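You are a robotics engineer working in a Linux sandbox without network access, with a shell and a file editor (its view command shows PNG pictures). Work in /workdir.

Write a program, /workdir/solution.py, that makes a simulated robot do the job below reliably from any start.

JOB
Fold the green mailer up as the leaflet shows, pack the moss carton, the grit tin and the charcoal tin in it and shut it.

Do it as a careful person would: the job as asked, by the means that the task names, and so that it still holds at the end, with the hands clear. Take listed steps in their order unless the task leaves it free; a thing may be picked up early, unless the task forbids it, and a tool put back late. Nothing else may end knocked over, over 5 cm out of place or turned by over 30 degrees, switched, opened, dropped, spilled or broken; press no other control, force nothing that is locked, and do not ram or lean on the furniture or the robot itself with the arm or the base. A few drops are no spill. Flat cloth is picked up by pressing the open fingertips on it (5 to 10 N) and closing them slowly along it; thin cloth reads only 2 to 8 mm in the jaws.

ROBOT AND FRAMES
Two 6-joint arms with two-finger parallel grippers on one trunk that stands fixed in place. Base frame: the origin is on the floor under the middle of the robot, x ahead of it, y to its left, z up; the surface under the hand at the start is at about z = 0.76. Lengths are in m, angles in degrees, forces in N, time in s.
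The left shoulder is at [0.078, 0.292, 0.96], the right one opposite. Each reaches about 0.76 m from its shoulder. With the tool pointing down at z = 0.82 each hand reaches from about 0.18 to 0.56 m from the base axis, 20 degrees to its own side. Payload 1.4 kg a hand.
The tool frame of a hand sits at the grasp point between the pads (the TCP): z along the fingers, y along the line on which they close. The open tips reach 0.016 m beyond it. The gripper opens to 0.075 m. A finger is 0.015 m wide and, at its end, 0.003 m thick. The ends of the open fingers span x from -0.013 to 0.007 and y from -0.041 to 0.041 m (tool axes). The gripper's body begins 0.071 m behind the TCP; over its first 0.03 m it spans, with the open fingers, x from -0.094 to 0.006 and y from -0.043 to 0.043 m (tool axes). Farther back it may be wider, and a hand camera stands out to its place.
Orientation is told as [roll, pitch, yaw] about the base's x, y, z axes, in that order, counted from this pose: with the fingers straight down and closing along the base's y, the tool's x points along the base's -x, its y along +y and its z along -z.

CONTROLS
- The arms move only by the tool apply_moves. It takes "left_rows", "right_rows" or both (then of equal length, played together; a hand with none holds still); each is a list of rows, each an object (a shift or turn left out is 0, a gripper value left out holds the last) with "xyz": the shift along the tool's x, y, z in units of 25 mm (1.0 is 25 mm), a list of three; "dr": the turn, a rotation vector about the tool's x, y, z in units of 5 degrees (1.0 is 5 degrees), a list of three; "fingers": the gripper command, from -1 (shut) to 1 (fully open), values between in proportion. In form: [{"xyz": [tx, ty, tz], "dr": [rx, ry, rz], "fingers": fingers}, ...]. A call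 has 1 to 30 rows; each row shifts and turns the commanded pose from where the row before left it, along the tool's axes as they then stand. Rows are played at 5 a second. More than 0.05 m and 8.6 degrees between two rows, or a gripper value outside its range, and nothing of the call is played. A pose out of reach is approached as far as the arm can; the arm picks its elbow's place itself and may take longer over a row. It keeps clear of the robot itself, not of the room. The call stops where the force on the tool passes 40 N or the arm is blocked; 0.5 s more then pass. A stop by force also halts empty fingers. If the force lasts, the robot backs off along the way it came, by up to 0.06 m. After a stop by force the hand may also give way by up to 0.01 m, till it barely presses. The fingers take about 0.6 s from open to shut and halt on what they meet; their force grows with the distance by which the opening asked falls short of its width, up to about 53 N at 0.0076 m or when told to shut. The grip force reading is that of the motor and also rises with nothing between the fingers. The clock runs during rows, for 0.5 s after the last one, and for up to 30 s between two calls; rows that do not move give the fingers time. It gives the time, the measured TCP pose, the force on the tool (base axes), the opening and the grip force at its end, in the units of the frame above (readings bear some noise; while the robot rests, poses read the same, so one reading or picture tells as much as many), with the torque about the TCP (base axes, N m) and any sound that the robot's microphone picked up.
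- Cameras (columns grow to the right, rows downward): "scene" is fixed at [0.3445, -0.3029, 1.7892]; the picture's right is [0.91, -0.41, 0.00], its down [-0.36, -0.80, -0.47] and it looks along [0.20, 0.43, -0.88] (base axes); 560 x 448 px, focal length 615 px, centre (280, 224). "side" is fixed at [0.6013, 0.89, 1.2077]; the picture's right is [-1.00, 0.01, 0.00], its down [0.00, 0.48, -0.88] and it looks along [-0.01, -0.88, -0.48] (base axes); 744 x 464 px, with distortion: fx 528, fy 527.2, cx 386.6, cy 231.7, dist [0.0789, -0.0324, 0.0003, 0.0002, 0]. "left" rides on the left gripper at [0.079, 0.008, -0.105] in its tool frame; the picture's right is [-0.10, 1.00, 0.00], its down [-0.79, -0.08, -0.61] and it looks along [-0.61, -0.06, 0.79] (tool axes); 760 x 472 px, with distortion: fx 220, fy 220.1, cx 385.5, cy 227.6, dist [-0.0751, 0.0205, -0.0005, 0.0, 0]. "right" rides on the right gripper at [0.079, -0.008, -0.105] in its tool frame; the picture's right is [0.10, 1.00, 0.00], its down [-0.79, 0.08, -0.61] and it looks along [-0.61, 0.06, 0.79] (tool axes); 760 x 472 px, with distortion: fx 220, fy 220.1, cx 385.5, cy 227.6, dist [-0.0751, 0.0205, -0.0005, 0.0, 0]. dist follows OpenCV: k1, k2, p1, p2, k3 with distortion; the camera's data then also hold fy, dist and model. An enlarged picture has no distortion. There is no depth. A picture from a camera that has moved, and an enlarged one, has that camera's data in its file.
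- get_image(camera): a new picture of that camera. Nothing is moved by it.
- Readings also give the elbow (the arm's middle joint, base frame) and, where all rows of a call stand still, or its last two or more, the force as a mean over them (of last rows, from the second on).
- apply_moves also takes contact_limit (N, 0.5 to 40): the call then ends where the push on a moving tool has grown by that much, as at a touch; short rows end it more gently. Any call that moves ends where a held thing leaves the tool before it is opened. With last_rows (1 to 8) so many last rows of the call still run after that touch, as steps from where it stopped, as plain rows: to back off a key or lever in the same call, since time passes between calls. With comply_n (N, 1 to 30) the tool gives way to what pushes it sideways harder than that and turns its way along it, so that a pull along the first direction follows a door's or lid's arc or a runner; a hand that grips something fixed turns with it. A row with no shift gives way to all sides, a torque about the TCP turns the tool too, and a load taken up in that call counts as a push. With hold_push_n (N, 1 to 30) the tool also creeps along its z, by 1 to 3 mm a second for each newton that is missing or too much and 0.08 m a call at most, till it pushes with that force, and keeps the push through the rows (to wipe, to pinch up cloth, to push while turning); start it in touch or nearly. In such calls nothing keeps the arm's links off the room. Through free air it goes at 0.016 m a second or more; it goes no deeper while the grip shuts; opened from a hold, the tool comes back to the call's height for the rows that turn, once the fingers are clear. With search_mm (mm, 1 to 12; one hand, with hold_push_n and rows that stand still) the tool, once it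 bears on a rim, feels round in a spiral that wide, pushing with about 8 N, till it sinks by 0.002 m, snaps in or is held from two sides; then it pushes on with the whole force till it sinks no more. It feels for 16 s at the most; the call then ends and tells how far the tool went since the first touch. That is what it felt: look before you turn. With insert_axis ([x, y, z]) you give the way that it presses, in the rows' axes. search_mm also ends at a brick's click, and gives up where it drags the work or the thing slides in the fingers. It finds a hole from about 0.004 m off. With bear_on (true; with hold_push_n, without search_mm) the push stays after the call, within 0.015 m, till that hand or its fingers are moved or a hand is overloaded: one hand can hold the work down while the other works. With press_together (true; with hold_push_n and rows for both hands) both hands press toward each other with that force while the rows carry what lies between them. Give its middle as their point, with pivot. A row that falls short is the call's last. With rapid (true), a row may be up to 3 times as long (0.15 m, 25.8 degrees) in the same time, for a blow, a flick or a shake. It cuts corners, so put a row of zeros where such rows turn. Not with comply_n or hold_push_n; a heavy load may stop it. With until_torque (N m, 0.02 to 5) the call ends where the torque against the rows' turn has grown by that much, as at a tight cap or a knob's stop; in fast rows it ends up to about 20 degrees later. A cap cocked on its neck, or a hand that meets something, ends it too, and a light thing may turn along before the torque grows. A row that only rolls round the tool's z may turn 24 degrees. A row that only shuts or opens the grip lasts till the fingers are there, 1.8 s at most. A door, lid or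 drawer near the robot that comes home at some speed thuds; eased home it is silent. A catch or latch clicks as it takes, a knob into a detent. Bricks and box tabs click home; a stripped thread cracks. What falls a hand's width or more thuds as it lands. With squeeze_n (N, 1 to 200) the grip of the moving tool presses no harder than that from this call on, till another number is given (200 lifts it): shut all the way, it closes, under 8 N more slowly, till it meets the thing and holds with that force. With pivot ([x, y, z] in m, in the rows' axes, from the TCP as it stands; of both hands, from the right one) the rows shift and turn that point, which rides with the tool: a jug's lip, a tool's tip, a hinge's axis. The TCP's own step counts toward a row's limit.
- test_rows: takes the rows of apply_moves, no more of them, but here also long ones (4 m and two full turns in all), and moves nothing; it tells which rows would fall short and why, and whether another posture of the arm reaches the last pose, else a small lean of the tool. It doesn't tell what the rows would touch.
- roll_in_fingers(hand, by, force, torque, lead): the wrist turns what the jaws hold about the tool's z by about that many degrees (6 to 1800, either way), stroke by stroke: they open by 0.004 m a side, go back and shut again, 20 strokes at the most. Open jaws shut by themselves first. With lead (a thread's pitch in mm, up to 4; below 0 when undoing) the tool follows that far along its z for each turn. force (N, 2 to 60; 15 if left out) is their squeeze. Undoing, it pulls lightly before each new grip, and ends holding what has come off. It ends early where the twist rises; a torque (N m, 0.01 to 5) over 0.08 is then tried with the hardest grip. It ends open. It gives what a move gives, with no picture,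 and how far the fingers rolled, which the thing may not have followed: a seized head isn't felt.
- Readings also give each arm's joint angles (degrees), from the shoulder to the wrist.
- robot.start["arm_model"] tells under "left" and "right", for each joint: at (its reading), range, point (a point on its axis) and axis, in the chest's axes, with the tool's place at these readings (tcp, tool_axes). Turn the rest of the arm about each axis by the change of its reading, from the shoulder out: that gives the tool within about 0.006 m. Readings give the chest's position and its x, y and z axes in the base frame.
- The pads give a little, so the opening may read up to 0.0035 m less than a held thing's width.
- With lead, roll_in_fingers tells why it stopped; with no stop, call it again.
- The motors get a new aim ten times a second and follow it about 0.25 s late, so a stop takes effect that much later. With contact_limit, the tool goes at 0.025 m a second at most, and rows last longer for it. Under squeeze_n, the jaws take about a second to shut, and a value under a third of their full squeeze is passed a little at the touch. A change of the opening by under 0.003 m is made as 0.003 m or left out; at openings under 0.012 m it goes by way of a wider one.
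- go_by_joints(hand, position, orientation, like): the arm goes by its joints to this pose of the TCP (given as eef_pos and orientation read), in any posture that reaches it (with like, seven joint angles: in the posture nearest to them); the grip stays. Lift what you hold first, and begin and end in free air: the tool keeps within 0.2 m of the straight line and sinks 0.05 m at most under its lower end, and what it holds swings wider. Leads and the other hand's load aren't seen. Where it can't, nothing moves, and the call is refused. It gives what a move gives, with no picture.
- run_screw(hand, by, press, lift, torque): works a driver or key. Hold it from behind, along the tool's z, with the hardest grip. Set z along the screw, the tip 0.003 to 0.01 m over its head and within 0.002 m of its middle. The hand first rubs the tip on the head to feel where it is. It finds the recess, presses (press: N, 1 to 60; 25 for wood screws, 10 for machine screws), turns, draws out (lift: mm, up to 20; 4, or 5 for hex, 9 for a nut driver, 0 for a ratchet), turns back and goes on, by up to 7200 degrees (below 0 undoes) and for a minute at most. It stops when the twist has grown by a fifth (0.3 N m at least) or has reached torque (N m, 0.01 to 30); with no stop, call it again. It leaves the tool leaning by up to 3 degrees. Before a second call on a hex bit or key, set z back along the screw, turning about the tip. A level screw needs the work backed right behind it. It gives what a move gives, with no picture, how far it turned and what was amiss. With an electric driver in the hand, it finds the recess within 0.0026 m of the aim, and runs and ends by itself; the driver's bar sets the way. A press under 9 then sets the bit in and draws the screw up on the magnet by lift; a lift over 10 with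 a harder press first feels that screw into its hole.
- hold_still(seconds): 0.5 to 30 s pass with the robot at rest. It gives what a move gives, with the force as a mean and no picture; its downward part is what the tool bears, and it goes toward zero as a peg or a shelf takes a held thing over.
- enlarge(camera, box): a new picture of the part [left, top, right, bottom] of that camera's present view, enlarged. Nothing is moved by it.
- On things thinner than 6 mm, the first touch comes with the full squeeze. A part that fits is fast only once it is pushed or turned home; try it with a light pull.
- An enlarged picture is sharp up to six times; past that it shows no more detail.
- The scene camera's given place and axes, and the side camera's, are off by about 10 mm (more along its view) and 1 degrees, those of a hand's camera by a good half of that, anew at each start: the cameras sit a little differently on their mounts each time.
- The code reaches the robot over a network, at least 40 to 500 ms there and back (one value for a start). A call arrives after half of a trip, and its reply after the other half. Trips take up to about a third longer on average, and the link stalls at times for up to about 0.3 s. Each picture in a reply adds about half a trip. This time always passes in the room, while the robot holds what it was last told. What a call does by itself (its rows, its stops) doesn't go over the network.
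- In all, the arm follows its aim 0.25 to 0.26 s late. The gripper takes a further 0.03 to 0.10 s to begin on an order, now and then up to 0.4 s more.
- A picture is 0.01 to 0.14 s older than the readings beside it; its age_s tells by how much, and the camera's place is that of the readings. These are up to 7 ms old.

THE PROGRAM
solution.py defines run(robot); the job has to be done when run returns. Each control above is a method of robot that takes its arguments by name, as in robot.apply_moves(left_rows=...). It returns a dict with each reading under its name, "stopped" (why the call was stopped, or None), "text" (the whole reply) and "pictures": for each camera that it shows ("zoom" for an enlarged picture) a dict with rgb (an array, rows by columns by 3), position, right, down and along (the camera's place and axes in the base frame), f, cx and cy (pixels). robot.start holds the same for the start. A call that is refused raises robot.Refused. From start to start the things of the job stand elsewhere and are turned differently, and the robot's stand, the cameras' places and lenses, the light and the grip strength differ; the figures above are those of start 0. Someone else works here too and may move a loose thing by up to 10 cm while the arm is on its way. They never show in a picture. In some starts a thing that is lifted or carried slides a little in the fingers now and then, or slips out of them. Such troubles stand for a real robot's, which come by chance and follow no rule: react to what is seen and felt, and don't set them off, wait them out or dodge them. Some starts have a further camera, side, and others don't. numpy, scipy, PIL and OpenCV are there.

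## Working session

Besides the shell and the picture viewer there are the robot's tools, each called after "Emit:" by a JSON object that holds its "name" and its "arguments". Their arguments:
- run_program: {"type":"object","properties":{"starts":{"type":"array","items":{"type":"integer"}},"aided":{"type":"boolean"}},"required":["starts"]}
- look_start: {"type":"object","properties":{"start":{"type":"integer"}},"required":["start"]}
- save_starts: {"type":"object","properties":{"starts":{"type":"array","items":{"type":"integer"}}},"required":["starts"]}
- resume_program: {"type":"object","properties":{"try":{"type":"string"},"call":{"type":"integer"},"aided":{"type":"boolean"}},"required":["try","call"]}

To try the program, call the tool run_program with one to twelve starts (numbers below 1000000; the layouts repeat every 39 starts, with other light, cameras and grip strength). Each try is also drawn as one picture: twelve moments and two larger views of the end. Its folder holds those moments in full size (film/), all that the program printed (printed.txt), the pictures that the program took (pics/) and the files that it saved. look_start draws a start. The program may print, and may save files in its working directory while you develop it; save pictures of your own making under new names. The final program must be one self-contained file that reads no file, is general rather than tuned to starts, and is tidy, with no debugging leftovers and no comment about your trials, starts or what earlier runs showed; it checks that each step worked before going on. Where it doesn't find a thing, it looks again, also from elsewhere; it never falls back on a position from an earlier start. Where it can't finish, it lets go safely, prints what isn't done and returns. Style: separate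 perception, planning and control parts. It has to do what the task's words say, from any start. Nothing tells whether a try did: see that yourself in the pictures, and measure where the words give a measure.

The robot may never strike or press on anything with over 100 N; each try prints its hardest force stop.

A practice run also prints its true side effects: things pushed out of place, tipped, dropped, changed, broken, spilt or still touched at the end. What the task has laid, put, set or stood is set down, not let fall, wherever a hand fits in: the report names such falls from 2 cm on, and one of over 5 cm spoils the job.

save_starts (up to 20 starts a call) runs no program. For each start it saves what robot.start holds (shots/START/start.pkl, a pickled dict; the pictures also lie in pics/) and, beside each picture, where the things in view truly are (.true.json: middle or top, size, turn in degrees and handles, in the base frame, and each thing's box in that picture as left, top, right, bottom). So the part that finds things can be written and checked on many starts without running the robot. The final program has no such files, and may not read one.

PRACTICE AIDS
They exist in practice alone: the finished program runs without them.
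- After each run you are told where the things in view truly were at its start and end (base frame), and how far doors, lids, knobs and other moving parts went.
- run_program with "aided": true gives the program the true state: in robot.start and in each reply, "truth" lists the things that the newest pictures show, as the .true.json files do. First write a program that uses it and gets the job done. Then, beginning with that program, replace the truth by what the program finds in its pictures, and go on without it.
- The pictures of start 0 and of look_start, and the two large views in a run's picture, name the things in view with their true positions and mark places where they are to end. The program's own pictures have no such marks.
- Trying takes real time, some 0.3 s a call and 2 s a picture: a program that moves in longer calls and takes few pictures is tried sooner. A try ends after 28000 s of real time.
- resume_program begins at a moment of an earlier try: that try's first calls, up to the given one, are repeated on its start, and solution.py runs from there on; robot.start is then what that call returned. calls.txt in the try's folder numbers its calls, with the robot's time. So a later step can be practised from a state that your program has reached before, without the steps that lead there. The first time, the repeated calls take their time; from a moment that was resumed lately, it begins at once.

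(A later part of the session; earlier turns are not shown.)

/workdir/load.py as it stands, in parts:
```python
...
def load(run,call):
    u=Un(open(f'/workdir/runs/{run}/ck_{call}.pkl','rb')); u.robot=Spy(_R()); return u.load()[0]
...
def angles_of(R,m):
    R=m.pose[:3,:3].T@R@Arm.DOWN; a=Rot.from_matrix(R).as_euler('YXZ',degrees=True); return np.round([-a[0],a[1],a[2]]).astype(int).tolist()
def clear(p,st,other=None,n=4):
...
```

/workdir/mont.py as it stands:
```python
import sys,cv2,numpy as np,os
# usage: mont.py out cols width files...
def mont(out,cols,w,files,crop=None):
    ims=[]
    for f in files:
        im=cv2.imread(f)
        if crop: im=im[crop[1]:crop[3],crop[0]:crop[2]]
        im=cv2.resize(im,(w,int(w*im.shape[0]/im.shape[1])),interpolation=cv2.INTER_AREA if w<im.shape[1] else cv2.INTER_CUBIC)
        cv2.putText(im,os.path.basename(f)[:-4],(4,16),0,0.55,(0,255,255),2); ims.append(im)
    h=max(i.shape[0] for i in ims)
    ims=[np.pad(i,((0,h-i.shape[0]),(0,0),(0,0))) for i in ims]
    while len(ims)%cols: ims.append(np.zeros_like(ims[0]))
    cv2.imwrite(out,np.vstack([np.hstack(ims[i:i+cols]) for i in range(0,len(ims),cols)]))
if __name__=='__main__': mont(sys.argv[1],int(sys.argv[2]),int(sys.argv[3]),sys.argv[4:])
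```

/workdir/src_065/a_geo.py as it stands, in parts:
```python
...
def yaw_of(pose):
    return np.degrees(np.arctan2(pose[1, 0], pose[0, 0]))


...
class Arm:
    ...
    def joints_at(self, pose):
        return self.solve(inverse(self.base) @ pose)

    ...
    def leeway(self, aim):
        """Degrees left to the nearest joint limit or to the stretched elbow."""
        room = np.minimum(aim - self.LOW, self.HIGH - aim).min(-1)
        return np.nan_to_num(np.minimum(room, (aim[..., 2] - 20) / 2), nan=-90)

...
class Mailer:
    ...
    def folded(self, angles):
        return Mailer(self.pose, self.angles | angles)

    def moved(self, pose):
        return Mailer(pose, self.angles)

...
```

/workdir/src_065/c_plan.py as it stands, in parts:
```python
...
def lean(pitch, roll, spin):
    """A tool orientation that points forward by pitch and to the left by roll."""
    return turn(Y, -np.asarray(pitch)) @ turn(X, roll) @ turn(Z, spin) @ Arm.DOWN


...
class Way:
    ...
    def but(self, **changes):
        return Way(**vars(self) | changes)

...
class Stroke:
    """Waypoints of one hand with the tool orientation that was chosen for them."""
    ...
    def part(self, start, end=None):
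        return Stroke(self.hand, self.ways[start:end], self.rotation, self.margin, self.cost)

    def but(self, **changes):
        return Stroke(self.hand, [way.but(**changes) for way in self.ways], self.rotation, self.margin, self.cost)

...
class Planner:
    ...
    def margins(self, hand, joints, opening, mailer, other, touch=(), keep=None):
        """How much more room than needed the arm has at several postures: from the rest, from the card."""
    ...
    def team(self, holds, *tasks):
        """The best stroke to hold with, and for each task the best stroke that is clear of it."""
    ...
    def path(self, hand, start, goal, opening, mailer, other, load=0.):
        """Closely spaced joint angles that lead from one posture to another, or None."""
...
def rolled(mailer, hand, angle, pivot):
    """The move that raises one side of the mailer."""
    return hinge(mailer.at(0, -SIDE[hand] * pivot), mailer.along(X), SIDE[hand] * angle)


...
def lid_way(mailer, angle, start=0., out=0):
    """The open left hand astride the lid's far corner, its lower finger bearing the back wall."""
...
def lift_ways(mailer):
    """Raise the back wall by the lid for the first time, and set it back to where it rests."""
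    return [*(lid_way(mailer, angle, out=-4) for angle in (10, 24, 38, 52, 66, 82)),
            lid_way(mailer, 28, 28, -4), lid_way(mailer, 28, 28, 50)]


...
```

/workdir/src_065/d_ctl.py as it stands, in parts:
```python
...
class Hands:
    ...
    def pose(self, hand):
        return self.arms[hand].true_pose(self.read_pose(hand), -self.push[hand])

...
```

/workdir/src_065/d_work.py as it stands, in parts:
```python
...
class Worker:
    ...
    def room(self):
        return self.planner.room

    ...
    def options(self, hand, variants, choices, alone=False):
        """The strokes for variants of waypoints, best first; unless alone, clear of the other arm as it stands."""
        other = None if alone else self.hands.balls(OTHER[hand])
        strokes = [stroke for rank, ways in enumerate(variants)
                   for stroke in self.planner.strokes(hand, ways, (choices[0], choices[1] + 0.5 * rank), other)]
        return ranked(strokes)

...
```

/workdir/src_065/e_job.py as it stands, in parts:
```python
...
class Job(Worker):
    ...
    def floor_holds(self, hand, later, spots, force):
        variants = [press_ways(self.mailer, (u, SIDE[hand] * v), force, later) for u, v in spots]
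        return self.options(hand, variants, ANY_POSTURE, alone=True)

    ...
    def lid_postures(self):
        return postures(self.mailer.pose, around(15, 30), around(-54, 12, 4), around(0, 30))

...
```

```bash
cd /workdir; echo "--- 12"; ./lg 065_start12 122 230 | cut -c1-150; echo "--- 0"; ./lg 065_start0 125 236 | cut -c1-150; for s in 1 4 7 11 15 19 20 6; do echo "-- $s"; grep -A22 "== lift the lid" runs/065_start$s/log.txt | grep "tilt\|lift_back l\| run l\|LOOK" | sed 's/  */ /g' | cut -c1-120 | sed -n '4,5p;8,10p'; done
```

```text
--- 12
122 let_go r [-69 -30 86] e[-2 -2 -4] P[-0.9 -0.9 3.0] op 31.7
125 194s LOOK ag0.96 [415 173] 13 e0.7/0.3 mv12 FR=76
== lift the lid 125 194s
129 200s LOOK ag0.94 [415 173] 13 e0.5/0.3 mv0 FR=76
134 grip r [-65 -30 36] e[-1 1 3] P[0.1 0.1 -0.2] op 31.7
136 run r [-63 -30 37] e[-1 1 3] P[-0.7 -0.6 1.7] op 2.6
138 tilt r [-63 -30 37] e[3 -4 -2] P[-1.3 0.4 2.4] op 2.6
139 lift_back l [240 44 -25] e[2 6 -1] P[-0.4 -0.6 0.2] op 50.4
140 tilt r [-63 -30 37] e[-1 -3 8] P[1.0 0.6 -1.9] op 2.6
142 let_go r [-69 -30 86] e[0 -2 -3] P[-0.4 -0.4 1.5] op 31.5
144 lift_back r [-10 -65 3] e[-4 0 1] P[-0.4 -0.5 -13] op 0.0
147 234s LOOK ag0.90 [416 160] 10 e0.6/-0.1 mv19 FR=77
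149 run l [227 100 73] e[-1 -1 1] P[-0.4 0.4 0.7] op 50.2
152 244s LOOK ag0.93 [415 160] 10 e0.8/-0.1 mv0 FR=76
== lift the lid 152 244s
154 let_go r [-10 -65 3] e[-3 0 -1] P[-0.2 -0.5 1.7] op 0.0
155 let_go r [-10 -65 23] e[-3 -1 -6] P[-0.7 -0.9 3.1] op 0.0
159 257s LOOK ag0.92 [415 160] 10 e0.6/-0.1 mv0 FR=77
163 265s LOOK ag0.95 [415 160] 10 e0.8/-0.1 mv0 FR=76
164 grip r [-65 -30 37] e[1 1 4] P[0.2 0.5 -1.1] op 32.0
166 run r [-63 -30 37] e[-1 1 3] P[-0.2 -0.1 0.4] op 2.6
168 tilt r [-63 -30 37] e[4 -4 -2] P[-2.4 -0.1 4.3] op 2.6
169 lift_back l [241 44 -25] e[4 10 4] P[-0.3 -1.2 -0.3] op 50.4
170 tilt r [-63 -30 37] e[4 3 7] P[0.3 0.1 -1.7] op 2.6
172 let_go r [-69 -30 86] e[0 -1 -3] P[-0.5 -0.8 1.8] op 32.5
174 lift_back r [-10 -65 3] e[-4 0 1] P[0.6 0.2 -16] op 0.0
177 291s LOOK ag0.81 [422 158] 8 e1.0/0.4 mv10 FR=77
179 run l [226 100 75] e[0 -1 1] P[-0.6 0.4 1.0] op 50.2
182 301s LOOK ag0.89 [422 158] 8 e0.7/0.4 mv0 FR=77
== lift the lid 182 301s
184 let_go r [-10 -65 3] e[-3 0 0] P[0.4 0.1 -0.2] op 0.0
185 let_go r [-10 -65 23] e[-3 -1 -5] P[-0.3 -0.3 1.3] op 0.0
194 grip r [-65 -30 37] e[1 0 5] P[-0.3 -0.1 0.2] op 32.0
196 run r [-63 -30 37] e[0 0 4] P[-0.2 -0.2 0.4] op 2.6
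198 tilt r [-63 -30 37] e[1 1 4] P[0.1 0.5 -0.4] op 2.6
199 lift_back l [241 44 -25] e[1 7 -6] P[0.0 -1.5 -0.9] op 50.4
200 tilt r [-63 -30 37] e[2 -2 5] P[0.2 0.5 -1.0] op 2.6
202 let_go r [-69 -30 86] e[1 0 -2] P[0.1 0.1 -0.3] op 31.7
204 lift_back r [-25 -65 3] e[-2 -1 0] P[-0.2 0.1 -15] op 0.0
207 347s LOOK ag0.80 [427 150] 6 e0.9/0.4 mv12 FR=77 BA=4 LI=4
209 run l [226 100 75] e[-1 -2 2] P[0.2 0.2 -0.0] op 50.2
212 357s LOOK ag0.84 [438 143] -1 e0.4/-0.2 mv28 FR=76 BA=33
== raise the back wall 212 357s
213 let_go r [-25 -65 3] e[-2 -3 -1] P[-0.2 -0.0 0.8] op 0.0
214 let_go r [-25 -65 23] e[-2 -3 -3] P[-0.6 -0.6 1.9] op 0.0
218 365s LOOK ag0.85 [438 144] -1 e0.8/-0.3 mv1 FR=76 BA=32
219 press_on r [-15 -150 3] e[-2 -2 -1] P[-0.5 -0.6 -14] op 0.0
222 373s LOOK ag0.86 [438 143] -1 e0.7/-0.3 mv1 FR=77 BA=32?
225 run l [-80 50 124] e[0 1 0] P[0.4 -0.7 -0.5] op 50.4
227 run l [131 100 170] e[-2 -2 1] P[-0.9 0.8 0.8] op 50.2
230 397s LOOK ag0.86 [438 143] -1 e0.7/-0.2 mv1 FR=77? BA=76? rt=3
== stand the front wall upright 230 397s
--- 0
127 201s LOOK ag0.93 [447 224] 11 e0.6/0.0 mv6 FR=77
== lift the lid 127 201s
131 208s LOOK ag0.90 [447 224] 11 e0.5/0.0 mv0 FR=77
136 grip r [-64 -30 37] e[1 2 5] P[0.3 0.6 -1.3] op 32.5
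138 run r [-63 -30 37] e[0 2 4] P[0.8 0.9 -2.4] op 2.5
140 tilt r [-63 -30 37] e[0 3 1] P[0.3 0.8 -0.5] op 2.5
141 lift_back l [240 44 -25] e[6 13 0] P[1.1 -2.9 -2.7] op 50.2
142 tilt r [-63 -30 37] e[1 -4 6] P[0.4 0.8 -1.1] op 2.5
144 let_go r [-69 -30 86] e[-1 -1 -5] P[0.2 0.2 -0.4] op 32.5
146 lift_back r [-25 -65 3] e[-2 0 2] P[0.1 0.6 -16] op 0.0
149 239s LOOK ag0.89 [453 212] 8 e0.5/0.3 mv18 FR=77
151 run l [227 100 71] e[0 0 3] P[-1.2 0.5 1.5] op 49.9
154 250s LOOK ag0.89 [453 212] 8 e0.3/0.3 mv0 FR=77
== lift the lid 154 250s
156 let_go r [-25 -65 3] e[-2 0 2] P[0.7 0.8 -1.3] op 0.0
157 let_go r [-25 -65 23] e[-3 0 -8] P[0.8 0.9 -1.6] op 0.0
FAILED 161 NoWay('no hand gets at the place') ['lift_back', 'options', 'ranked']
RECOVER 161
169 269s LOOK ag0.93 [453 211] 8 e0.8/0.3 mv0 FR=76
== set the mailer where both hands reach it 169 269s
173 281s LOOK ag0.94 [453 211] 8 e0.6/0.3 mv0 FR=77
174 grip r [-65 -30 38] e[0 2 5] P[0.9 1.1 -2.8] op 31.9
176 run r [-62 -30 39] e[3 -1 4] P[0.3 1.2 -2.3] op 2.5
177 run r [-62 -30 39] e[5 0 8] P[0.9 2.4 -4.9] op 2.5
178 run r [-62 -30 39] e[7 0 12] P[1.1 3.2 -7] op 2.5
180 let_go r [-69 -30 88] e[2 -3 -5] P[-0.6 -0.3 1.2] op 31.6
183 295s LOOK ag0.94 [450 222] 0 e0.3/-0.1 mv7 FR=77
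== lift the lid 183 295s
187 303s LOOK ag0.90 [450 222] 0 e0.3/-0.1 mv0 FR=77
FAILED 187 NoWay('no hand gets at the place') ['lift_back', 'options', 'ranked']
RECOVER 187
== set the mailer where both hands reach it 195 308s
200 grip r [-64 -30 37] e[-1 2 5] P[0.8 1.1 -2.6] op 31.6
202 run r [-63 -30 37] e[2 2 3] P[0.2 0.2 -1.0] op 2.5
203 run r [-63 -30 37] e[3 2 4] P[0.7 0.7 -2.5] op 2.5
205 let_go r [-69 -30 86] e[-1 -1 -6] P[-0.5 -0.4 1.5] op 32.5
208 333s LOOK ag0.96 [444 225] 24 e0.6/-0.4 mv2 FR=77
== lift the lid 208 333s
212 340s LOOK ag0.94 [444 224] 24 e0.8/-0.4 mv0 FR=77
217 grip r [-64 -30 38] e[1 0 5] P[0.3 0.5 -1.0] op 32.5
219 run r [-62 -30 39] e[0 0 2] P[-0.6 -0.3 1.4] op 2.5
221 tilt r [-62 -30 39] e[0 1 2] P[0.4 0.7 -0.2] op 2.5
222 lift_back l [240 44 -25] e[2 10 -1] P[-0.3 -1.1 0.3] op 50.2
223 tilt r [-62 -30 39] e[2 -4 3] P[0.4 0.9 -1.5] op 2.5
225 let_go r [-68 -30 88] e[2 -2 -3] P[-0.5 -0.1 0.6] op 32.5
227 lift_back r [-25 -65 3] e[0 2 3] P[-0.1 0.3 -15] op 0.0
230 374s LOOK ag0.87 [452 218] 22 e0.8/-0.4 mv13 FR=77 BA=6 LI=4
232 run l [228 100 71] e[-1 0 -3] P[-1.2 0.8 2.3] op 49.9
235 384s LOOK ag0.80 [464 214] 14 e1.1/0.3 mv27 FR=77 BA=24
== raise the back wall 235 384s
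236 let_go r [-25 -65 3] e[0 0 1] P[0.6 0.8 -1.5] op 0.0
-- 1
 136 lift_back l [240 44 -25] err [1.7 0.6 4.5] P [ 0.3 -0.5 -0.3] op 49.5 
 137 tilt r [-63 -30 37] err [ 2.9 -2. 1.8] P [ 0.2 0.7 -1.6] op 2.3 
149 241s LOOK ag0.78 [404 49] 10 e1.2/-0.2 mv6 FR=78 BA=30 rfe=-4(-0)
155 248s LOOK ag0.80 [404 49] 10 e1.2/-0.2 mv0 FR=78 BA=30
159 254s LOOK ag0.80 [404 50] 10 e1.1/-0.2 mv0 FR=78 BA=30?
-- 4
 112 lift_back l [240 44 -25] err [0.1 2.1 2.8] P [ 0.3 -0.7 -0.2] op 49.5 
 113 tilt r [-63 -30 37] err [ 1.7 -1. 2.6] P [-0.3 -0. 0.2] op 2.3 
125 271s LOOK ag0.72 [420 42] 10 e1.0/0.2 mv5 FR=79 BA=31
131 282s LOOK ag0.76 [421 42] 10 e0.6/0.3 mv0 FR=79 BA=30
135 291s LOOK ag0.73 [421 42] 10 e0.6/0.3 mv1 FR=79 BA=30
-- 7
 166 lift_back l [240 44 -25] err [3.4 7.8 0.3] P [ 0. -1.5 -0.4] op 49.9 
 167 tilt r [-63 -30 37] err [ 2. -4.5 2.6] P [ 0.3 1. -1.5] op 2.3 
179 293s LOOK ag0.84 [436 82] 0 e1.7/-0.3 mv36 FR=76 BA=33
185 301s LOOK ag0.85 [436 82] -0 e1.5/-0.4 mv0 FR=76 BA=33
189 308s LOOK ag0.85 [436 82] -0 e1.7/-0.3 mv0 FR=76 BA=33
-- 11
 128 lift_back l [240 44 -25] err [ 3.5 11.2 -5.2] P [-0.4 -1.6 -0.5] op 50.1 
 129 tilt r [-63 -30 37] err [ 0.3 -4.1 8.6] P [ 1.2 1.4 -2.8] op 2.4 
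141 237s LOOK ag0.84 [427 179] 3 e0.3/-0.5 mv23 FR=78 BA=20
147 246s LOOK ag0.92 [427 178] 3 e2.7/-0.5 mv1 TILT20 FL=21? FR=75 BA=21
151 254s LOOK ag0.80 [427 178] 3 e0.7/-0.4 mv1 FR=76 BA=20
-- 15
 145 lift_back l [240 44 -25] err [ 6.1 9.5 -2.6] P [-0.7 -1.6 -1. ] op 49.9 
-- 19
 132 lift_back l [240 44 -25] err [-0.3 0.3 2.8] P [ 0.1 0. -0.1] op 50.4 
 133 tilt r [-63 -30 37] err [ 2.2 -0.6 2.8] P [-0.9 -0.4 1.2] op 2.4 
145 225s LOOK ag0.83 [421 44] 11 e0.6/0.7 mv5 FR=73 BA=32
151 233s LOOK ag0.76 [421 43] 11 e0.5/0.6 mv1 FR=73 BA=30
155 239s LOOK ag0.80 [421 43] 11 e0.4/0.6 mv1 FR=73 BA=30
-- 20
 142 lift_back l [240 44 -25] err [2.9 3.5 1.8] P [ 1. -2.1 -1.5] op 50.1 
-- 6
 142 lift_back l [240 44 -25] err [ 5.8 7.4 -4.3] P [-0.4 -1.6 -0.9] op 49.7 
 143 tilt r [-63 -30 37] err [ 1.9 -2.5 7.2] P [ 0.3 0.6 -1.1] op 2.6 
155 261s LOOK ag0.91 [425 224] 3 e1.4/0.7 mv27 FR=77 BA=34
161 272s LOOK ag0.87 [424 224] 3 e1.0/0.6 mv1 FR=77 BA=32
165 279s LOOK ag0.90 [424 224] 3 e1.2/0.6 mv1 FR=77 BA=33
```

```bash
cd /workdir; cat pk.py | head -20; python3 pk.py 065_start12 3 620 145 146 147 175 176 177 205 206 207; cat > /tmp/lp.py <<'E'
import sys,re,glob,numpy as np
sys.path.insert(0,'/workdir')
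from load import *
E
cat load.py
```

```text
# python3 pk.py RUN cols width call call ... : montage of the pictures of these calls
import sys,glob,os
from mont import mont
run=sys.argv[1]; F=sorted(glob.glob(f'runs/{run}/pics/*.png')); calls=[l.split() for l in open(f'runs/{run}/calls.txt')]
k=[int(x[0]) for x in calls if x[-1] in('get_image','enlarge')]; F=[f for f in F if not os.path.basename(f).startswith('000')]
mont('a.png',int(sys.argv[2]),int(sys.argv[3]),[F[k.index(int(n))-(len(k)-len(F))] for n in sys.argv[4:]])
# offline: from load import *; job=load('062_start9',256); L=looks('062_start9')
import sys,pickle,glob,io,os,json
_src=''.join(open(f).read() for f in sorted(glob.glob('/workdir/src/*.py')))
LAST='';CHECK='';PEEK=[];CKPT=False;LIMIT=1e9
exec(_src+open('/workdir/dev.py').read().replace("open('log.txt','a')","sys.stdout"))
sight_mailer=_sight; locate_good=_locate; Hands.follow=_follow
from scipy.spatial.transform import Rotation as Rot
from PIL import Image
class _R:
    start={}; Refused=Exception
def load(run,call):
    u=Un(open(f'/workdir/runs/{run}/ck_{call}.pkl','rb')); u.robot=Spy(_R()); return u.load()[0]
def looks(run):
    f=open(f'/workdir/runs/{run}/looks.pkl','rb'); L=[]
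    while True:
        try: L.append(pickle.load(f))
        except EOFError: return L
def picture(run,tag):
    n,c=tag; F=sorted(glob.glob(f'/workdir/runs/{run}/pics/*.png')); calls=[l.split() for l in open(f'/workdir/runs/{run}/calls.txt')]
    k=[int(x[0]) for x in calls if x[-1] in('get_image','enlarge')]; F=[f for f in F if not os.path.basename(f).startswith('000')]
    f=F[k.index(n)-(len(k)-len(F))]; assert c in f,(f,tag); d=json.load(open(f[:-4]+'.json')); d['rgb']=np.array(Image.open(f).convert('RGB')); return d
def views_of(run,k):
    V=[]
    for i,(tag,pose,bl) in enumerate(k['views']):
        v=View(picture(run,tag)); v.pose=pose; v.blockers=bl
        if tag[1] in SIDE: v.doubt=np.r_[[0.002]*3,[0.5]*3]
        V.append(v)
    return V
def angles_of(R,m):
    R=m.pose[:3,:3].T@R@Arm.DOWN; a=Rot.from_matrix(R).as_euler('YXZ',degrees=True); return np.round([-a[0],a[1],a[2]]).astype(int).tolist()
def clear(p,st,other=None,n=4):
    arm=p.arms[st.hand]
    for i,(w,P) in enumerate(zip(st.ways,st.poses)):
        T={}; q=arm.joints_at(P); c,r=arm.balls(q,w.opening); aim=arm.motor_aim(P,w.push,w.point)
        for nm,f in w.mailer.frames.items():
            l=(c-f[:3,3])@f[:3,:3]; g=np.hypot(np.maximum(PANELS[nm].outside(l),0),l[...,2])-CARD/2-r
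            T[ab(nm)+'/f']=g[:FINGERS].min(); T[ab(nm)]=g[FINGERS:].min()
        log(i,np.round(carry(inverse(w.mailer.pose),w.place)*1000).astype(int),'lee %.0f off %.0f'%(arm.leeway(aim),1000*norm((arm.forward(aim)-arm.forward(q-arm.offsets))[:3,3])),' '.join('%s=%.0f'%(k,T[k]*1000) for k in sorted(T,key=T.get)[:n]))
```

View /workdir/a.png

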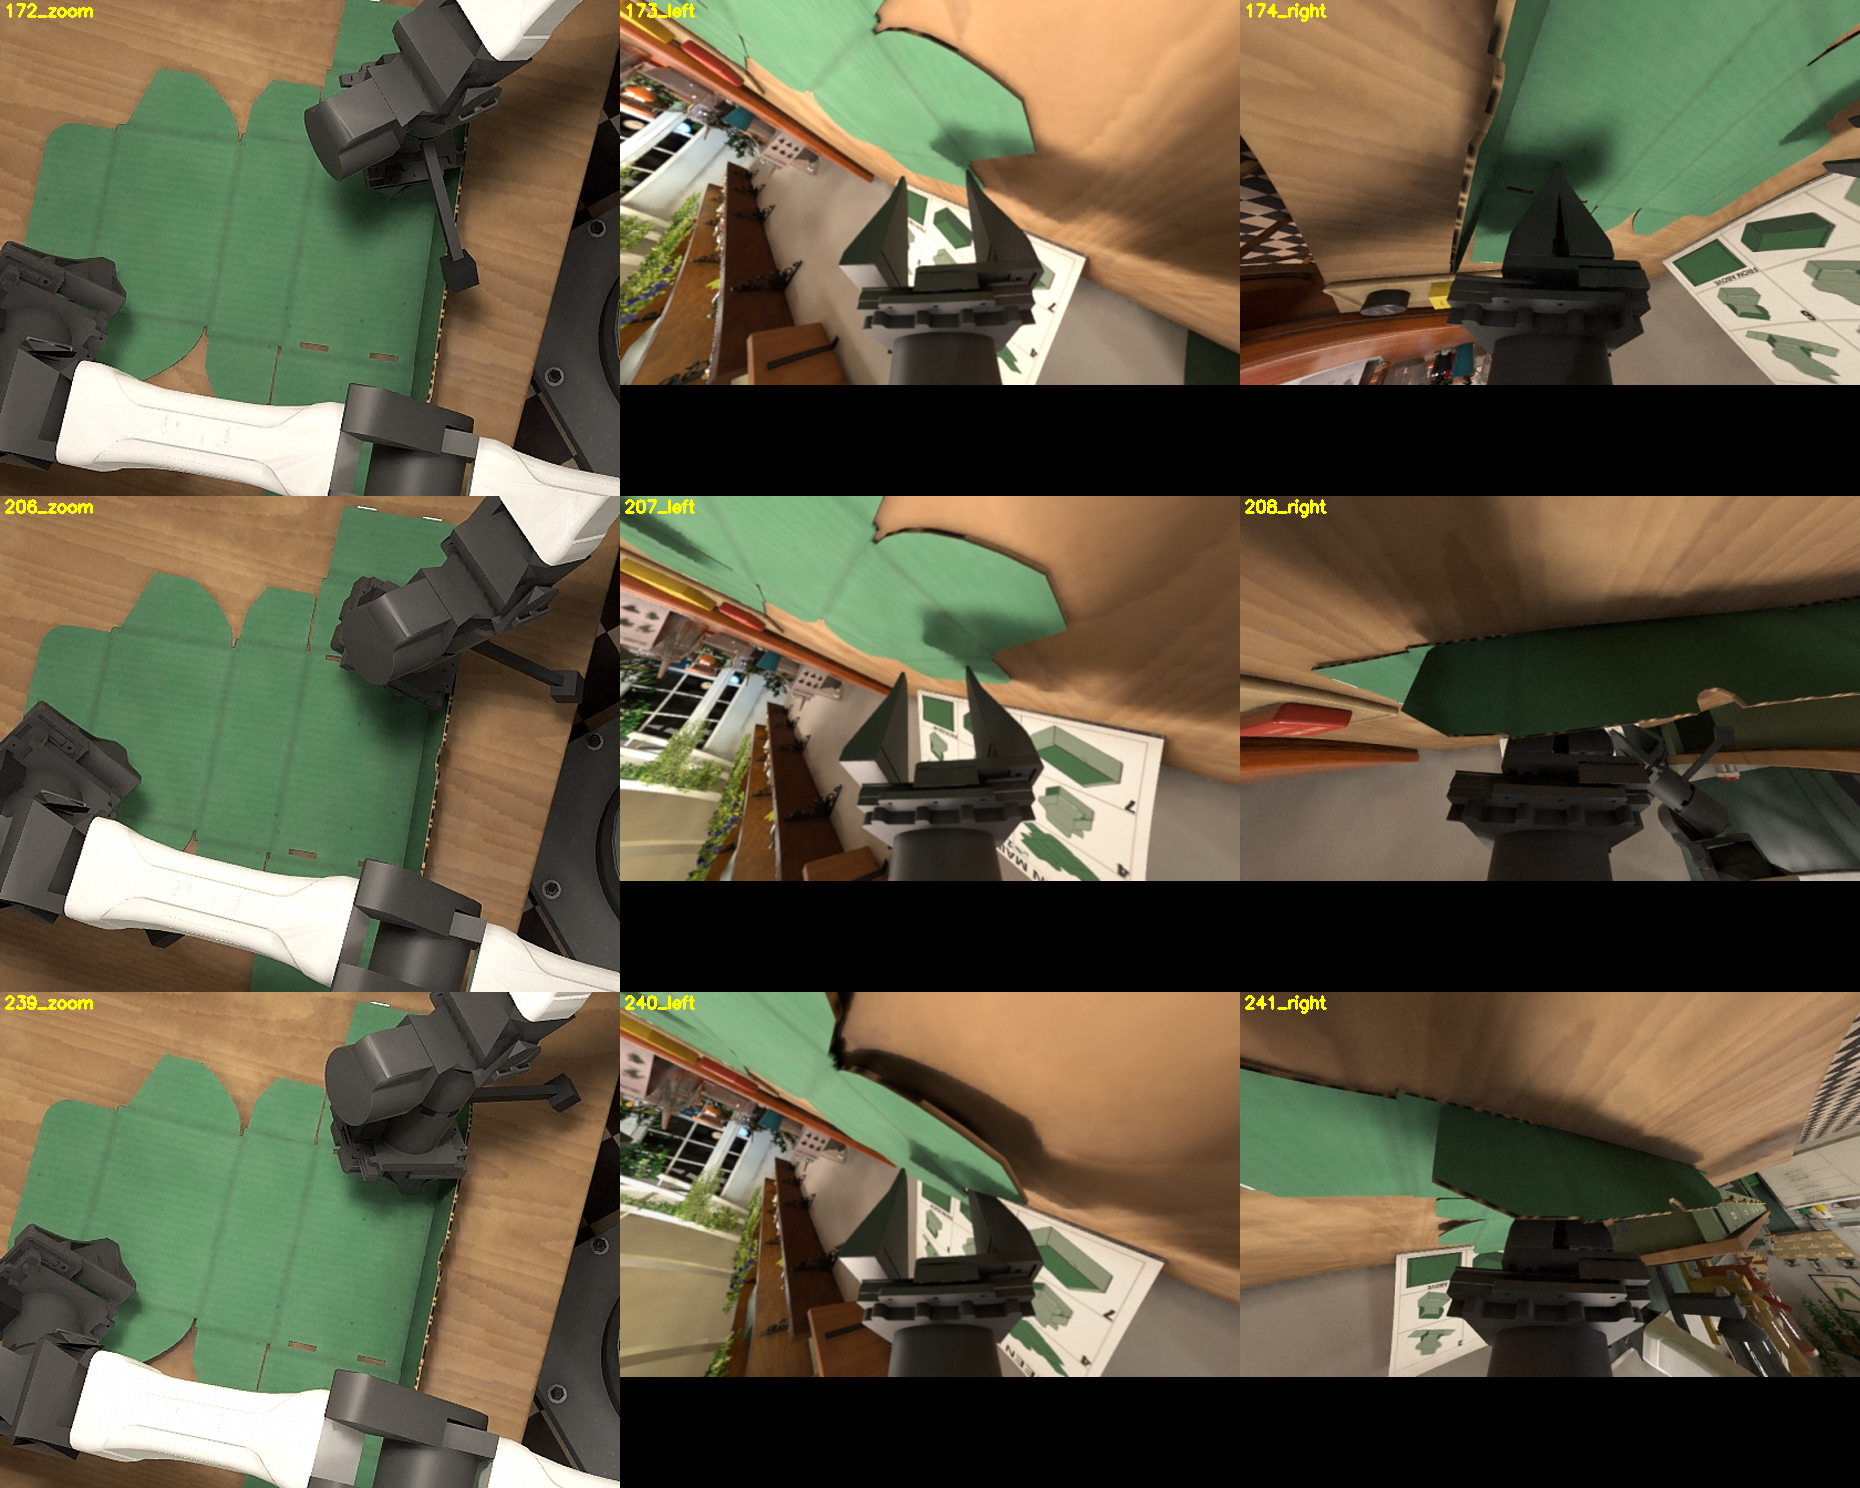

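```bash
cd /workdir; export OMP_NUM_THREADS=1; cat > /tmp/lp.py <<'E'
import sys; sys.path.insert(0,'/workdir')
from load import *
for run,call in (('065_start12',125),('065_start12',152),('065_start12',182),('065_start0',127),('065_start0',208),('065_start1',122),('065_start4',98),('065_start7',152),('065_start11',114),('065_start15',131),('065_start19',118),('065_start20',128),('065_start6',127)):
    s=load(run,call); s.planner.arms=s.arms
    flat, roll = s.mailer.level, rolled(s.mailer, 'left', 11, 130)
    slip = [lid_way(flat, 0, out=out).but(mailer=flat.moved(roll @ flat.pose)) for out in (42, -4)]
    works = s.options('left', [slip + lift_ways(flat)], s.lid_postures(), alone=True)
    spots = ((20, 20), (20, 45), (-10, 20), (20, 65), (-10, 65), (-25, 65))
    press, work = s.planner.team(s.floor_holds('right', [flat.folded({'back': 84})], spots, 15), works)
    print(run,call,np.round(s.mailer.pose[:2,3]*1000),'%.0f'%yaw_of(s.mailer.pose),angles_of(work.rotation,flat),'m%.1f'%(1000*work.margin),len(works),'press',angles_of(press.rotation,flat))
    clear(s.planner,work.part(1,3))
E
python3 /tmp/lp.py
```

```text
065_start12 125 [415. 173.] 13 [15, -46, -20] m2.6 38 press [15, -3, -73]
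0 [240  44 -25] lee 10 off 12 TU/f=-5 LI/f=-1 lw/f=5 lw=12
1 [241  46  24] lee 13 off 14 TU/f=-5 LI/f=4 lw/f=7 LI=33
065_start12 152 [415. 160.] 10 [15, -42, -30] m1.3 26 press [15, -3, -69]
0 [241  44 -25] lee 9 off 12 TU/f=-6 LI/f=-3 lw/f=4 lw=17
1 [241  46  24] lee 12 off 15 TU/f=-6 LI/f=2 lw/f=7 LI=35
065_start12 182 [422. 158.] 8 [25, -50, -20] m-3.0 16 press [15, -2, -68]
0 [241  44 -25] lee 15 off 12 TU/f=-2 LI/f=-0 lw=3 lw/f=4
1 [241  46  24] lee 18 off 15 TU/f=-4 LI/f=2 lw/f=5 lw=27
065_start0 127 [447. 224.] 11 [25, -42, -30] m-4.3 1 press [12, 28, 46]
0 [240  44 -25] lee 8 off 13 LI/f=-4 TU/f=-4 lw/f=-0 lbe=4
1 [240  46  24] lee 11 off 16 TU/f=-6 LI/f=-2 lw/f=6 lw=32
065_start0 208 [444. 225.] 24 [15, -42, -20] m0.3 33 press [18, 25, 32]
0 [240  44 -25] lee 5 off 12 TU/f=-5 LI/f=-2 lw/f=4 lw=14
1 [241  46  24] lee 9 off 15 TU/f=-6 LI/f=4 lw/f=7 LI=34
065_start1 122 [395.  55.] 12 [15, -62, 0] m5.2 60 press [27, 14, 15]
0 [240  44 -25] lee 16 off 12 TU/f=8 LI/f=11 lw=11 lw/f=15
1 [240  46  24] lee 18 off 14 TU/f=-0 LI/f=3 lw/f=10 lw=25
065_start4 98 [414.  47.] 13 [15, -62, 0] m5.2 60 press [27, 13, 14]
0 [240  44 -25] lee 10 off 12 TU/f=9 lw=11 LI/f=12 lw/f=16
1 [240  46  24] lee 13 off 15 TU/f=-0 LI/f=4 lw/f=10 lw=25
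065_start7 152 [415. 100.] 12 [15, -50, -10] m3.0 59 press [21, 22, -16]
0 [240  44 -25] lee 8 off 12 TU/f=-1 LI/f=3 lw/f=8 lw=9
1 [240  46  24] lee 11 off 15 TU/f=-6 LI/f=4 lw/f=7 LI=31
065_start11 114 [413. 195.] 11 [15, -42, -30] m-0.3 15 press [15, -3, -41]
0 [240  44 -25] lee 7 off 12 TU/f=-4 LI/f=-3 lw/f=4 lw=16
1 [240  46  24] lee 11 off 14 TU/f=-6 LI/f=2 lw/f=7 LI=34
065_start15 131 [397. 226.] 12 [15, -42, -30] m0.7 18 press [15, -3, -41]
0 [240  44 -25] lee 12 off 11 TU/f=-2 LI/f=-2 lw/f=4 lw=14
1 [240  46  23] lee 15 off 13 TU/f=-6 LI/f=2 lw/f=7 LI=34
065_start19 118 [413.  48.] 13 [15, -62, 0] m5.1 60 press [21, 22, 43]
0 [240  44 -25] lee 11 off 12 TU/f=9 lw=11 LI/f=12 lw/f=16
1 [240  46  24] lee 14 off 15 TU/f=-1 LI/f=3 lw/f=10 lw=25
065_start20 128 [412. 110.] 11 [15, -50, -20] m3.3 58 press [21, 22, 15]
0 [240  44 -25] lee 11 off 12 TU/f=-5 LI/f=3 lw/f=8 lw=9
1 [240  46  23] lee 14 off 14 TU/f=-5 LI/f=5 lw/f=8 LI=31
065_start6 127 [405. 236.] 12 [25, -50, -20] m-4.6 9 press [12, 28, 45]
0 [240  44 -25] lee 17 off 11 TU/f=-5 LI/f=-1 lw=2 lw/f=4
1 [240  46  24] lee 19 off 13 TU/f=-4 LI/f=1 lw/f=5 lw=27
```

```bash
cd /workdir; export OMP_NUM_THREADS=1; cat > /tmp/lp.py <<'E'
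import sys; sys.path.insert(0,'/workdir')
from load import *
for run,call in (('065_start12',125),('065_start0',127),('065_start11',114),('065_start15',131),('065_start6',127)):
    s=load(run,call); s.planner.arms=s.arms; arm=s.arms['left']
    flat, roll = s.mailer.level, rolled(s.mailer, 'left', 11, 130)
    slip = [lid_way(flat, 0, out=out).but(mailer=flat.moved(roll @ flat.pose)) for out in (42, -4)]
    print(run,np.round(s.mailer.pose[:2,3]*1000),'front %.3f left %.3f'%(s.room.front,s.room.left))
    for ang in ((15,-62,0),(30,-62,0),(40,-58,0),(40,-50,-20),(50,-45,-35),(55,-35,-50)):
        R=flat.pose[:3,:3]@lean(*ang); st=Stroke('left',slip+lift_ways(flat),R)
        q=np.array([arm.joints_at(P) for P in st.poses]); 
        m=np.array([s.planner.margins('left',q[i:i+1],w.opening,w.mailer,None,w.touch)[:,0] for i,w in enumerate(st.ways)])
        print(ang,'slope %.0f'%np.degrees(np.arccos(abs(R[2,1]))),'lee',np.round(arm.leeway(q)).astype(int),'room',np.round(np.nan_to_num(m[:,0],nan=-.099)*1000).astype(int),'card',np.round(np.nan_to_num(m[:,1],nan=-.099)*1000).astype(int),np.round(q[1]))
E
python3 /tmp/lp.py
```

```text
065_start12 [415. 173.] front 0.260 left 0.606
(15, -62, 0) slope 31 lee [-90 -90 -90  12  22  26  27  27  12   3] room [-99 -99 -99  33  58  78  92 101  33  17] card [-99 -99 -99  12  14  15  14  13  11  24] [-13.  nan  nan  nan  28.   1.]
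(30, -62, 0) slope 40 lee [13 17 20 26 27 27 27 27 27 23] room [  6   6  15  54  73  87  97 104  43  43] card [ 5 -5  5  9 11 14 13 12  8 18] [-13.  77.  55.  19.  28.   1.]
(40, -58, 0) slope 49 lee [25 27 29 31 32 32 33 33 31 27] room [ -3  -3   1  42  72  92 100 105  32  32] card [  1 -15   0   6   9  12  13  13   5  12] [-12.  68.  74.  -3.  33.   2.]
(40, -50, -20) slope 71 lee [32 33 34 39 42 43 43 31 39 37] room [-13 -13  -5  43  79  96 102 105  34  34] card [ -7 -15  -1   5   9  14  14  14   3   1] [ -9.  61.  86. -10.  43. -15.]
(50, -45, -35) slope 86 lee [41 40 42 46 50 44 32 18 46 43] room [-35 -35 -22  33  78  96 102  79  27  27] card [-21 -17  -5   4   7  12  16  16   3  -7] [ -6.  58. 101. -33.  51. -29.]
(55, -35, -50) slope 65 lee [44 43 43 46 42 30 18  4 45 46] room [-32 -32 -14  41  75  95  85  56  32  32] card [-18 -20   0   8  11  11   9   9   4  -9] [ -1.  58. 109. -45.  65. -42.]
065_start0 [447. 224.] front 0.368 left 0.634
(15, -62, 0) slope 31 lee [-90 -90 -90 -90 -90  14  25  25 -90 -90] room [-99 -99 -99 -99 -99  56  79  95 -99 -99] card [-99 -99 -99 -99 -99  15  14  13 -99 -99] [-15.  nan  nan  nan  27.  -9.]
(30, -62, 0) slope 40 lee [-90 -90 -90   5  19  24  24  24   6 -90] room [-99 -99 -99  23  54  75  90 101  23 -99] card [-99 -99 -99   9  11  14  13  12   8 -99] [-16.  nan  nan  nan  26.  -9.]
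(40, -58, 0) slope 49 lee [-90   9  13  22  28  28  28  28  22  17] room [-99  -3   1  42  69  85  96 104  32  32] card [-99 -15  -1   6   9  12  13  13   5  12] [-15.  84.  38.  23.  30.  -6.]
(40, -50, -20) slope 71 lee [19 21 23 29 35 38 37 22 29 27] room [-13 -13  -5  42  78  91 100 106  34  34] card [ -7 -16  -1   5   9  14  14  14   3   1] [-12.  72.  62.   8.  39. -22.]
(50, -45, -35) slope 86 lee [31 32 33 38 43 37 24  9 38 37] room [-35 -35 -22  33  77  93 101 106  27  27] card [-21 -17  -5   4   7  12  16  16   3  -7] [-10.  65.  84. -19.  46. -35.]
(55, -35, -50) slope 65 lee [37 37 38 43 37 24 11 -4 42 41] room [-32 -32 -14  41  75  93 100  79  32  32] card [-18 -21   0   8  11  11   9   8   4  -9] [ -6.  63.  95. -34.  59. -47.]
065_start11 [413. 195.] front 0.212 left 0.534
(15, -62, 0) slope 31 lee [-90 -90 -90 -90  16  26  26  26  -2 -90] room [-99 -99 -99 -99  50  73  89 100   9 -99] card [-99 -99 -99 -99  14  15  14  13  11 -99] [-14.  nan  nan  nan  28.  -5.]
(30, -62, 0) slope 40 lee [-2 11 14 22 25 25 25 25 23 17] room [-16   6  15  50  69  85  96 104  44 -10] card [ 5 -4  5  9 11 14 13 12  8 18] [-14.  83.  41.  31.  27.  -5.]
(40, -58, 0) slope 49 lee [20 23 25 29 30 30 30 30 29 26] room [ -3  -3   1  42  72  91 100 105  33   9] card [  2 -15  -1   6   9  12  13  13   5  13] [-13.  72.  67.   5.  31.  -3.]
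(40, -50, -20) slope 71 lee [29 30 32 37 40 40 40 27 37 35] room [-13 -13  -5  42  79  95  99 101  35  35] card [ -7 -15  -2   5   9  14  14  14   3   1] [-10.  64.  81.  -4.  41. -19.]
(50, -45, -35) slope 86 lee [38 39 40 44 46 40 28 13 44 41] room [-35 -35 -22  33  77  94  95  84  28  28] card [-21 -17  -5   4   6  12  16  16   3  -7] [ -8.  60.  97. -28.  48. -32.]
(55, -35, -50) slope 65 lee [44 43 44 48 40 27 15  0 47 43] room [-32 -32 -14  41  75  95  89  59  33  33] card [-19 -20   0   8  11  11   9   8   4 -10] [ -3.  59. 106. -42.  62. -45.]
065_start15 [397. 226.] front 0.176 left 0.646
(15, -62, 0) slope 31 lee [-90 -90 -90   0  17  25  25  25   2 -90] room [-99 -99 -99  13  52  74  89 100  16 -99] card [-99 -99 -99  12  14  15  14  13  11 -99] [-17.  nan  nan  nan  27. -12.]
(30, -62, 0) slope 40 lee [-90  12  15  23  24  24  24  23  23  16] room [-99   6  15  52  70  86  97 104  43  40] card [-99  -6   5   9  11  14  13  12   8  18] [-18.  81.  44.  37.  26. -12.]
(40, -58, 0) slope 49 lee [21 25 27 27 27 27 27 26 27 24] room [ -3  -3   1  42  72  92 101 106  32  32] card [  0 -14  -1   6   9  12  13  13   5  12] [-17.  70.  69.  10.  29.  -9.]
(40, -50, -20) slope 71 lee [30 32 34 37 37 37 35 19 37 33] room [-13 -13  -5  42  79  97 104 107  34  34] card [ -7 -17  -2   5   9  14  14  14   3   1] [-14.  62.  84.  -2.  39. -23.]
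(50, -45, -35) slope 86 lee [38 41 42 43 43 36 22  6 43 38] room [-35 -35 -22  33  77  98 104  82  27  27] card [-21 -17  -5   4   6  12  16  16   3  -7] [-12.  58. 101. -28.  45. -36.]
(55, -35, -50) slope 65 lee [45 44 45 48 36 24 11 -5 45 40] room [-32 -32 -14  40  75  97  79  56  32  32] card [-17 -21   0   8  11  11   9   8   4  -9] [ -8.  57. 111. -44.  58. -47.]
065_start6 [405. 236.] front 0.180 left 0.594
(15, -62, 0) slope 31 lee [-90 -90 -90 -90  13  24  25  25 -90 -90] room [-99 -99 -99 -99  45  70  87  99 -99 -99] card [-99 -99 -99 -99  14  15  14  13 -99 -99] [-18.  nan  nan  nan  27. -13.]
(30, -62, 0) slope 40 lee [-90   6  11  20  24  24  23  23  20  12] room [-99   6  15  47  67  83  95 103  44  -1] card [-99  -5   5   9  11  14  13  12   8  18] [-19.  87.  31.  44.  26. -14.]
(40, -58, 0) slope 49 lee [17 22 24 27 27 27 27 26 27 24] room [ -3  -3   1  42  72  91 100 106  32  16] card [  1 -15  -1   6   9  12  13  13   5  12] [-18.  72.  64.  13.  29. -10.]
(40, -50, -20) slope 71 lee [28 30 32 36 37 36 34 17 37 33] room [-13 -13  -5  42  79  96 103 107  34  34] card [ -6 -15  -1   5   9  14  14  14   3   1] [-15.  63.  80.   1.  38. -24.]
(50, -45, -35) slope 86 lee [38 39 40 43 42 35 21  5 43 37] room [-35 -35 -22  33  77  97 103  86  27  27] card [-21 -17  -5   4   7  12  16  16   3  -7] [-13.  59.  98. -25.  44. -36.]
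(55, -35, -50) slope 65 lee [44 44 45 48 36 23 10 -6 45 39] room [-32 -32 -14  41  75  97  85  59  32  32] card [-18 -20   0   8  11  11   9   8   4 -10] [ -9.  58. 108. -41.  58. -48.]
```

```bash
cd /workdir; cat fake.py; cat fall; cat ed.py; cat /tmp/devtest.py | head -30
```

```text
# offline kinematic stand-in: python3 fake.py STARTS [-v] [-e] [-mSEED]
import sys,pickle,time,traceback,glob
exec(''.join(open(f).read() for f in sorted(glob.glob('src/*.py'))))
from scipy.spatial.transform import Rotation as Rot
np.set_printoptions(suppress=True,linewidth=200,precision=1)
L=pickle.load(open('layouts.pkl','rb')); V='-v' in sys.argv; SEED=[int(a[2:]) for a in sys.argv if a.startswith('-m')]
def angles_of(R,m):
    R=m.pose[:3,:3].T@R@Arm.DOWN; a=Rot.from_matrix(R).as_euler('YXZ',degrees=True); return np.round([-a[0],a[1],a[2]]).astype(int).tolist()
class FakeHands(Hands):
    t=0; thing=.0025
    def put(s,h,T,op):
        e=Rot.from_matrix(T[:3,:3]@Arm.DOWN).as_euler('xyz',degrees=True); s.reading=dict(s.reading); s.reading.update({h+'_orientation':e,h+'_eef_pos':T[:3,3],h+'_opening':max(op,s.thing)})
    def view(s,*a): return None
    def anchor(s,*a): pass
    def grip(s,h,o,rest=4,**k):
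        t=s.thing; s.thing=.066 if k.get('squeeze_n')==12 else t; Hands.grip(s,h,o,rest,**k); s.thing=t
    def play(s,steps,rest=2,**o):
        s.t+=.2*(max(map(len,steps.values()))+rest)+.8
        for h,a in steps.items():
            for q,op in a:
                T=s.arms[h].forward(q); d=difference(s.aim[h],T); assert norm(d[:3])<.05 and norm(d[3:])<8.6,d
                s.aim[h]=T; s.opening[h]=op
            s.put(h,T,op)
    def follow(s,*st,**k):
        t=s.thing
        if any(x.ways[-1].mailer is not None and x.ways[-1].mailer.angles[x.hand+' inner']==90 and x.hand+' inner' in x.ways[-1].touch for x in st): s.thing=.0087
        Hands.follow(s,*st,**k)
        if any(x.ways[-1].point is PALM for x in st): s.clicks+=2
        for x in st: a=s.arms[x.hand]; q=a.joints_at(x.poses[-1]); s.put(x.hand,a.forward(q-a.SAG*sum(a.torques(q,-x.ways[-1].push))),x.ways[-1].opening)
        s.thing=t
def locate_good(v,n,p,*a): j.hands.thing=GOODS[n][1]; return p,1
class FakeJob(Job):
    def look(s,*a,**k):
        if not s.hands.laden: s.hands.thing=.0025
    def find_goods(s): pass
    def survey(s):
        for h in SIDE: s.park(h)
        s.mailer=Mailer(s.lay['blank']); s.planner.room=Room(s.lay['front'],s.lay['left']); s.room.tray=s.lay['tray']; s.hands.cameras['scene']=1
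        s.room.goods={n:frame(turn(Z,y),[*c[:2],.726]) for n,(c,y) in s.lay['goods'].items()}
        g=np.random.default_rng([*SEED,st])
        while SEED:
            m=s.mailer.moved(frame(place=[*unit(g.normal(0,1,2))*g.uniform(.04,.1),0])@s.mailer.pose@frame(turn(Z,g.normal(0,10)))); o=EDGES.placed(m,Z)[0]
            if s.room.clearance(m)>0 and m.pose[0,3]>s.room.front+.06 and o[:,0].max()<s.room.front+.55 and o[:,1].max()<s.room.left+.02: s.mailer=m; break
    def go(s,hand,pose,*a,**k):
        Job.go(s,hand,pose,*a,**k)
    def approach(s,st):
        if V: print('    ',st.hand[0],np.round(carry(inverse(s.mailer.pose),st.ways[1].place)*1000),angles_of(st.rotation,s.mailer),'m %.1f'%(st.margin*1000))
        s.worst=min(s.worst,st.margin); Job.approach(s,st)
        if '-f' in sys.argv: s.note+=' %s%.0f'%(st.hand[0],max(norm(w.push) for w in st.ways))
    def pick_up(s,n,st): s.worst=min(s.worst,st.margin); return Job.pick_up(s,n,st)
    def put_down(s,n,st,k): s.worst=min(s.worst,st.margin); s.note+='' if k else '*'; return Job.put_down(s,n,st,k)
    def attempt(s,step):
        if any(a.startswith('-u') and step.goal.startswith(a[2:]) for a in sys.argv): raise Trouble('')
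        s.worst=.099; t=time.time(); s.note=''; act=step.action
        def action():
            try: act()
            except Trouble as e:
                s.note+='!'+traceback.extract_tb(sys.exc_info()[2])[-2].name+':'+traceback.extract_tb(sys.exc_info()[2])[-1].name
                if '-e' in sys.argv:
                    for a in CALLS[-2:]: P('  !',step.goal,a[0],explain(s.planner,*a))
                raise
        if V: P(step.goal)
        r=Job.attempt(s,step._replace(action=action)); t=time.time()-t
        if s.note or s.worst<-.003 or t>6: out.append('%s%s%s%s'%(''.join(w[0] for w in step.goal.split() if w!='the')[:4],s.note,'' if s.worst>-.003 else '%.0f'%(s.worst*1000),'/%.0fs'%t if t>6 else ''))
        return r
def explain(p,hand,ways,choices,other=None):
    arm=p.arms[hand]; R=choices[0]; T={}
    for i,w in enumerate(ways):
        P=w.poses(R); q=arm.joints_at(P); T[i,'reach']=np.minimum(arm.leeway(arm.motor_aim(P,w.push,w.point)),arm.leeway(q))/1000-.005
        q=np.nan_to_num(q); c,r=arm.balls(q,w.opening); need=r+p.keep
        for n,b in zip(['table','beam','bench','rtab','leaf','tray'],[p.room.table]+p.room.around+p.room.on_tray):
            T[i,n]=(b.gaps(c)-need)[:,FINGERS if 'table' in w.touch and n in('table','tray') else 0:].min(1)
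        for n,f in w.mailer.frames.items():
            l=(c-f[:3,3])@f[:3,:3]; g=np.hypot(np.maximum(PANELS[n].outside(l),0),l[...,2])-CARD/2-need
            if n not in w.touch: T[i,n+'/f']=g[:,:FINGERS].min(1)
            T[i,n]=g[:,FINGERS:].min(1)
        if other is not None: T[i,'arm']=sphere_gaps(c,r,*other)-p.APART
    K=list(T); M=np.array([T[k] for k in K]); b=M.min(0).argmax()
    return 'best %s: '%angles_of(R[b],ways[0].mailer)+' '.join('%d:%s=%.0f'%(*K[i],M[i,b]*1000) for i in np.argsort(M[:,b])[:5])
_st=Planner.strokes; CALLS=[]
def strokes(p,*a):
    CALLS.append(a); return _st(p,*a)
Planner.strokes=strokes
P=print
if not V: print=lambda *a,**k:None
class R:
    def hold_still(s,seconds): j.hands.t+=seconds; return j.hands.reading
for st in map(int,sys.argv[1].split(',')):
    r=R(); r.start=pickle.load(open(f'shots/{st}/start.pkl','rb')); j=FakeJob(r); j.hands.__class__=FakeHands; j.lay=L[st]; out=[]
    try: j.work(); j.release()
    except Trouble as e: out.append('FAILED %s'%e)
    P(st,np.round(j.mailer.pose[:2,3]*1000),'%.0fs'%j.hands.t,' '.join(out),flush=True)
#!/bin/bash
export OMP_NUM_THREADS=1
(python3 fake.py 0,2,4,6,8,10,12,14,16,18,20,22,24 "$@" > f1.txt 2>&1 & python3 fake.py 1,3,5,7,9,11,13,15,17,19,21,23 "$@" > f2.txt 2>&1; wait); cat f1.txt f2.txt | cut -c1-220
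import sys
def sub(f,a,b,n=1):
    f='/workdir/'+(f if '/' in f or f in('dev.py','fake.py') else 'src/'+f); s=open(f).read()
    assert s.count(a)>=1,('missing',a[:70]); assert n==0 or s.count(a)==n,('count',s.count(a),a[:70]); open(f,'w').write(s.replace(a,b))
def cut(f,a,b,new):
    f='/workdir/'+(f if f in('dev.py','fake.py') else 'src/'+f); s=open(f).read(); i=s.index(a); j=s.index(b,i+1) if b else len(s); open(f,'w').write(s[:i]+new+s[j:])
import pickle,json,runpy,sys,numpy as np,glob
G=runpy.run_path('/workdir/solution.py'); G=G['run'].__globals__
from scipy.spatial.transform import Rotation as Rot
st=pickle.load(open('/workdir/shots/3/start.pkl','rb'))
tr=json.load(open(glob.glob('/workdir/shots/3/**/*scene.true.json',recursive=True)[0]))
tr=tr if isinstance(tr,list) else tr.get('things',tr)
class R:
    Refused=ValueError
    def __init__(s): s.start=dict(st,truth=tr); s.r={k:v for k,v in st.items() if k!='pictures'}; s.r['stopped']=None; s.r['text']=''
    def apply_moves(s,**k):
        H=G['JOB'].hands; s.r=dict(s.r); s.r['time_s']+=3
        for h in('left','right'):
            T=H.aim[h]; s.r[h+'_eef_pos']=T[:3,3]; s.r[h+'_orientation']=Rot.from_matrix(T[:3,:3]@G['Arm'].DOWN).as_euler('xyz',degrees=True); s.r[h+'_opening']=max(H.opening[h],.0025)
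        return s.r
    def hold_still(s,seconds): return s.r
    def go_by_joints(s,hand,position,orientation,like): s.r=dict(s.r,**{hand+"_eef_pos":position,hand+"_orientation":orientation}); return s.r
    def get_image(s,camera): return dict(s.r,pictures={camera:st['pictures'][camera]},truth=tr)
    def enlarge(s,camera,box): return dict(s.r,pictures={'zoom':st['pictures'][camera]},truth=tr)
J=G['Job']
def survey(s):
    for h in('left','right'): s.park(h)
    s.mailer=s.find_blank(); s.hands.cameras['scene']=s.scene.pose
if len(sys.argv)>1:
    J.survey=survey; _s=G['_sight']; G['_sight']=lambda v,e,s,r: type('S',(),dict(score=1,agreement=.9,mailer=e)); J.find_goods=lambda s:None; G['LIMIT']=500
G['run'](R())
```

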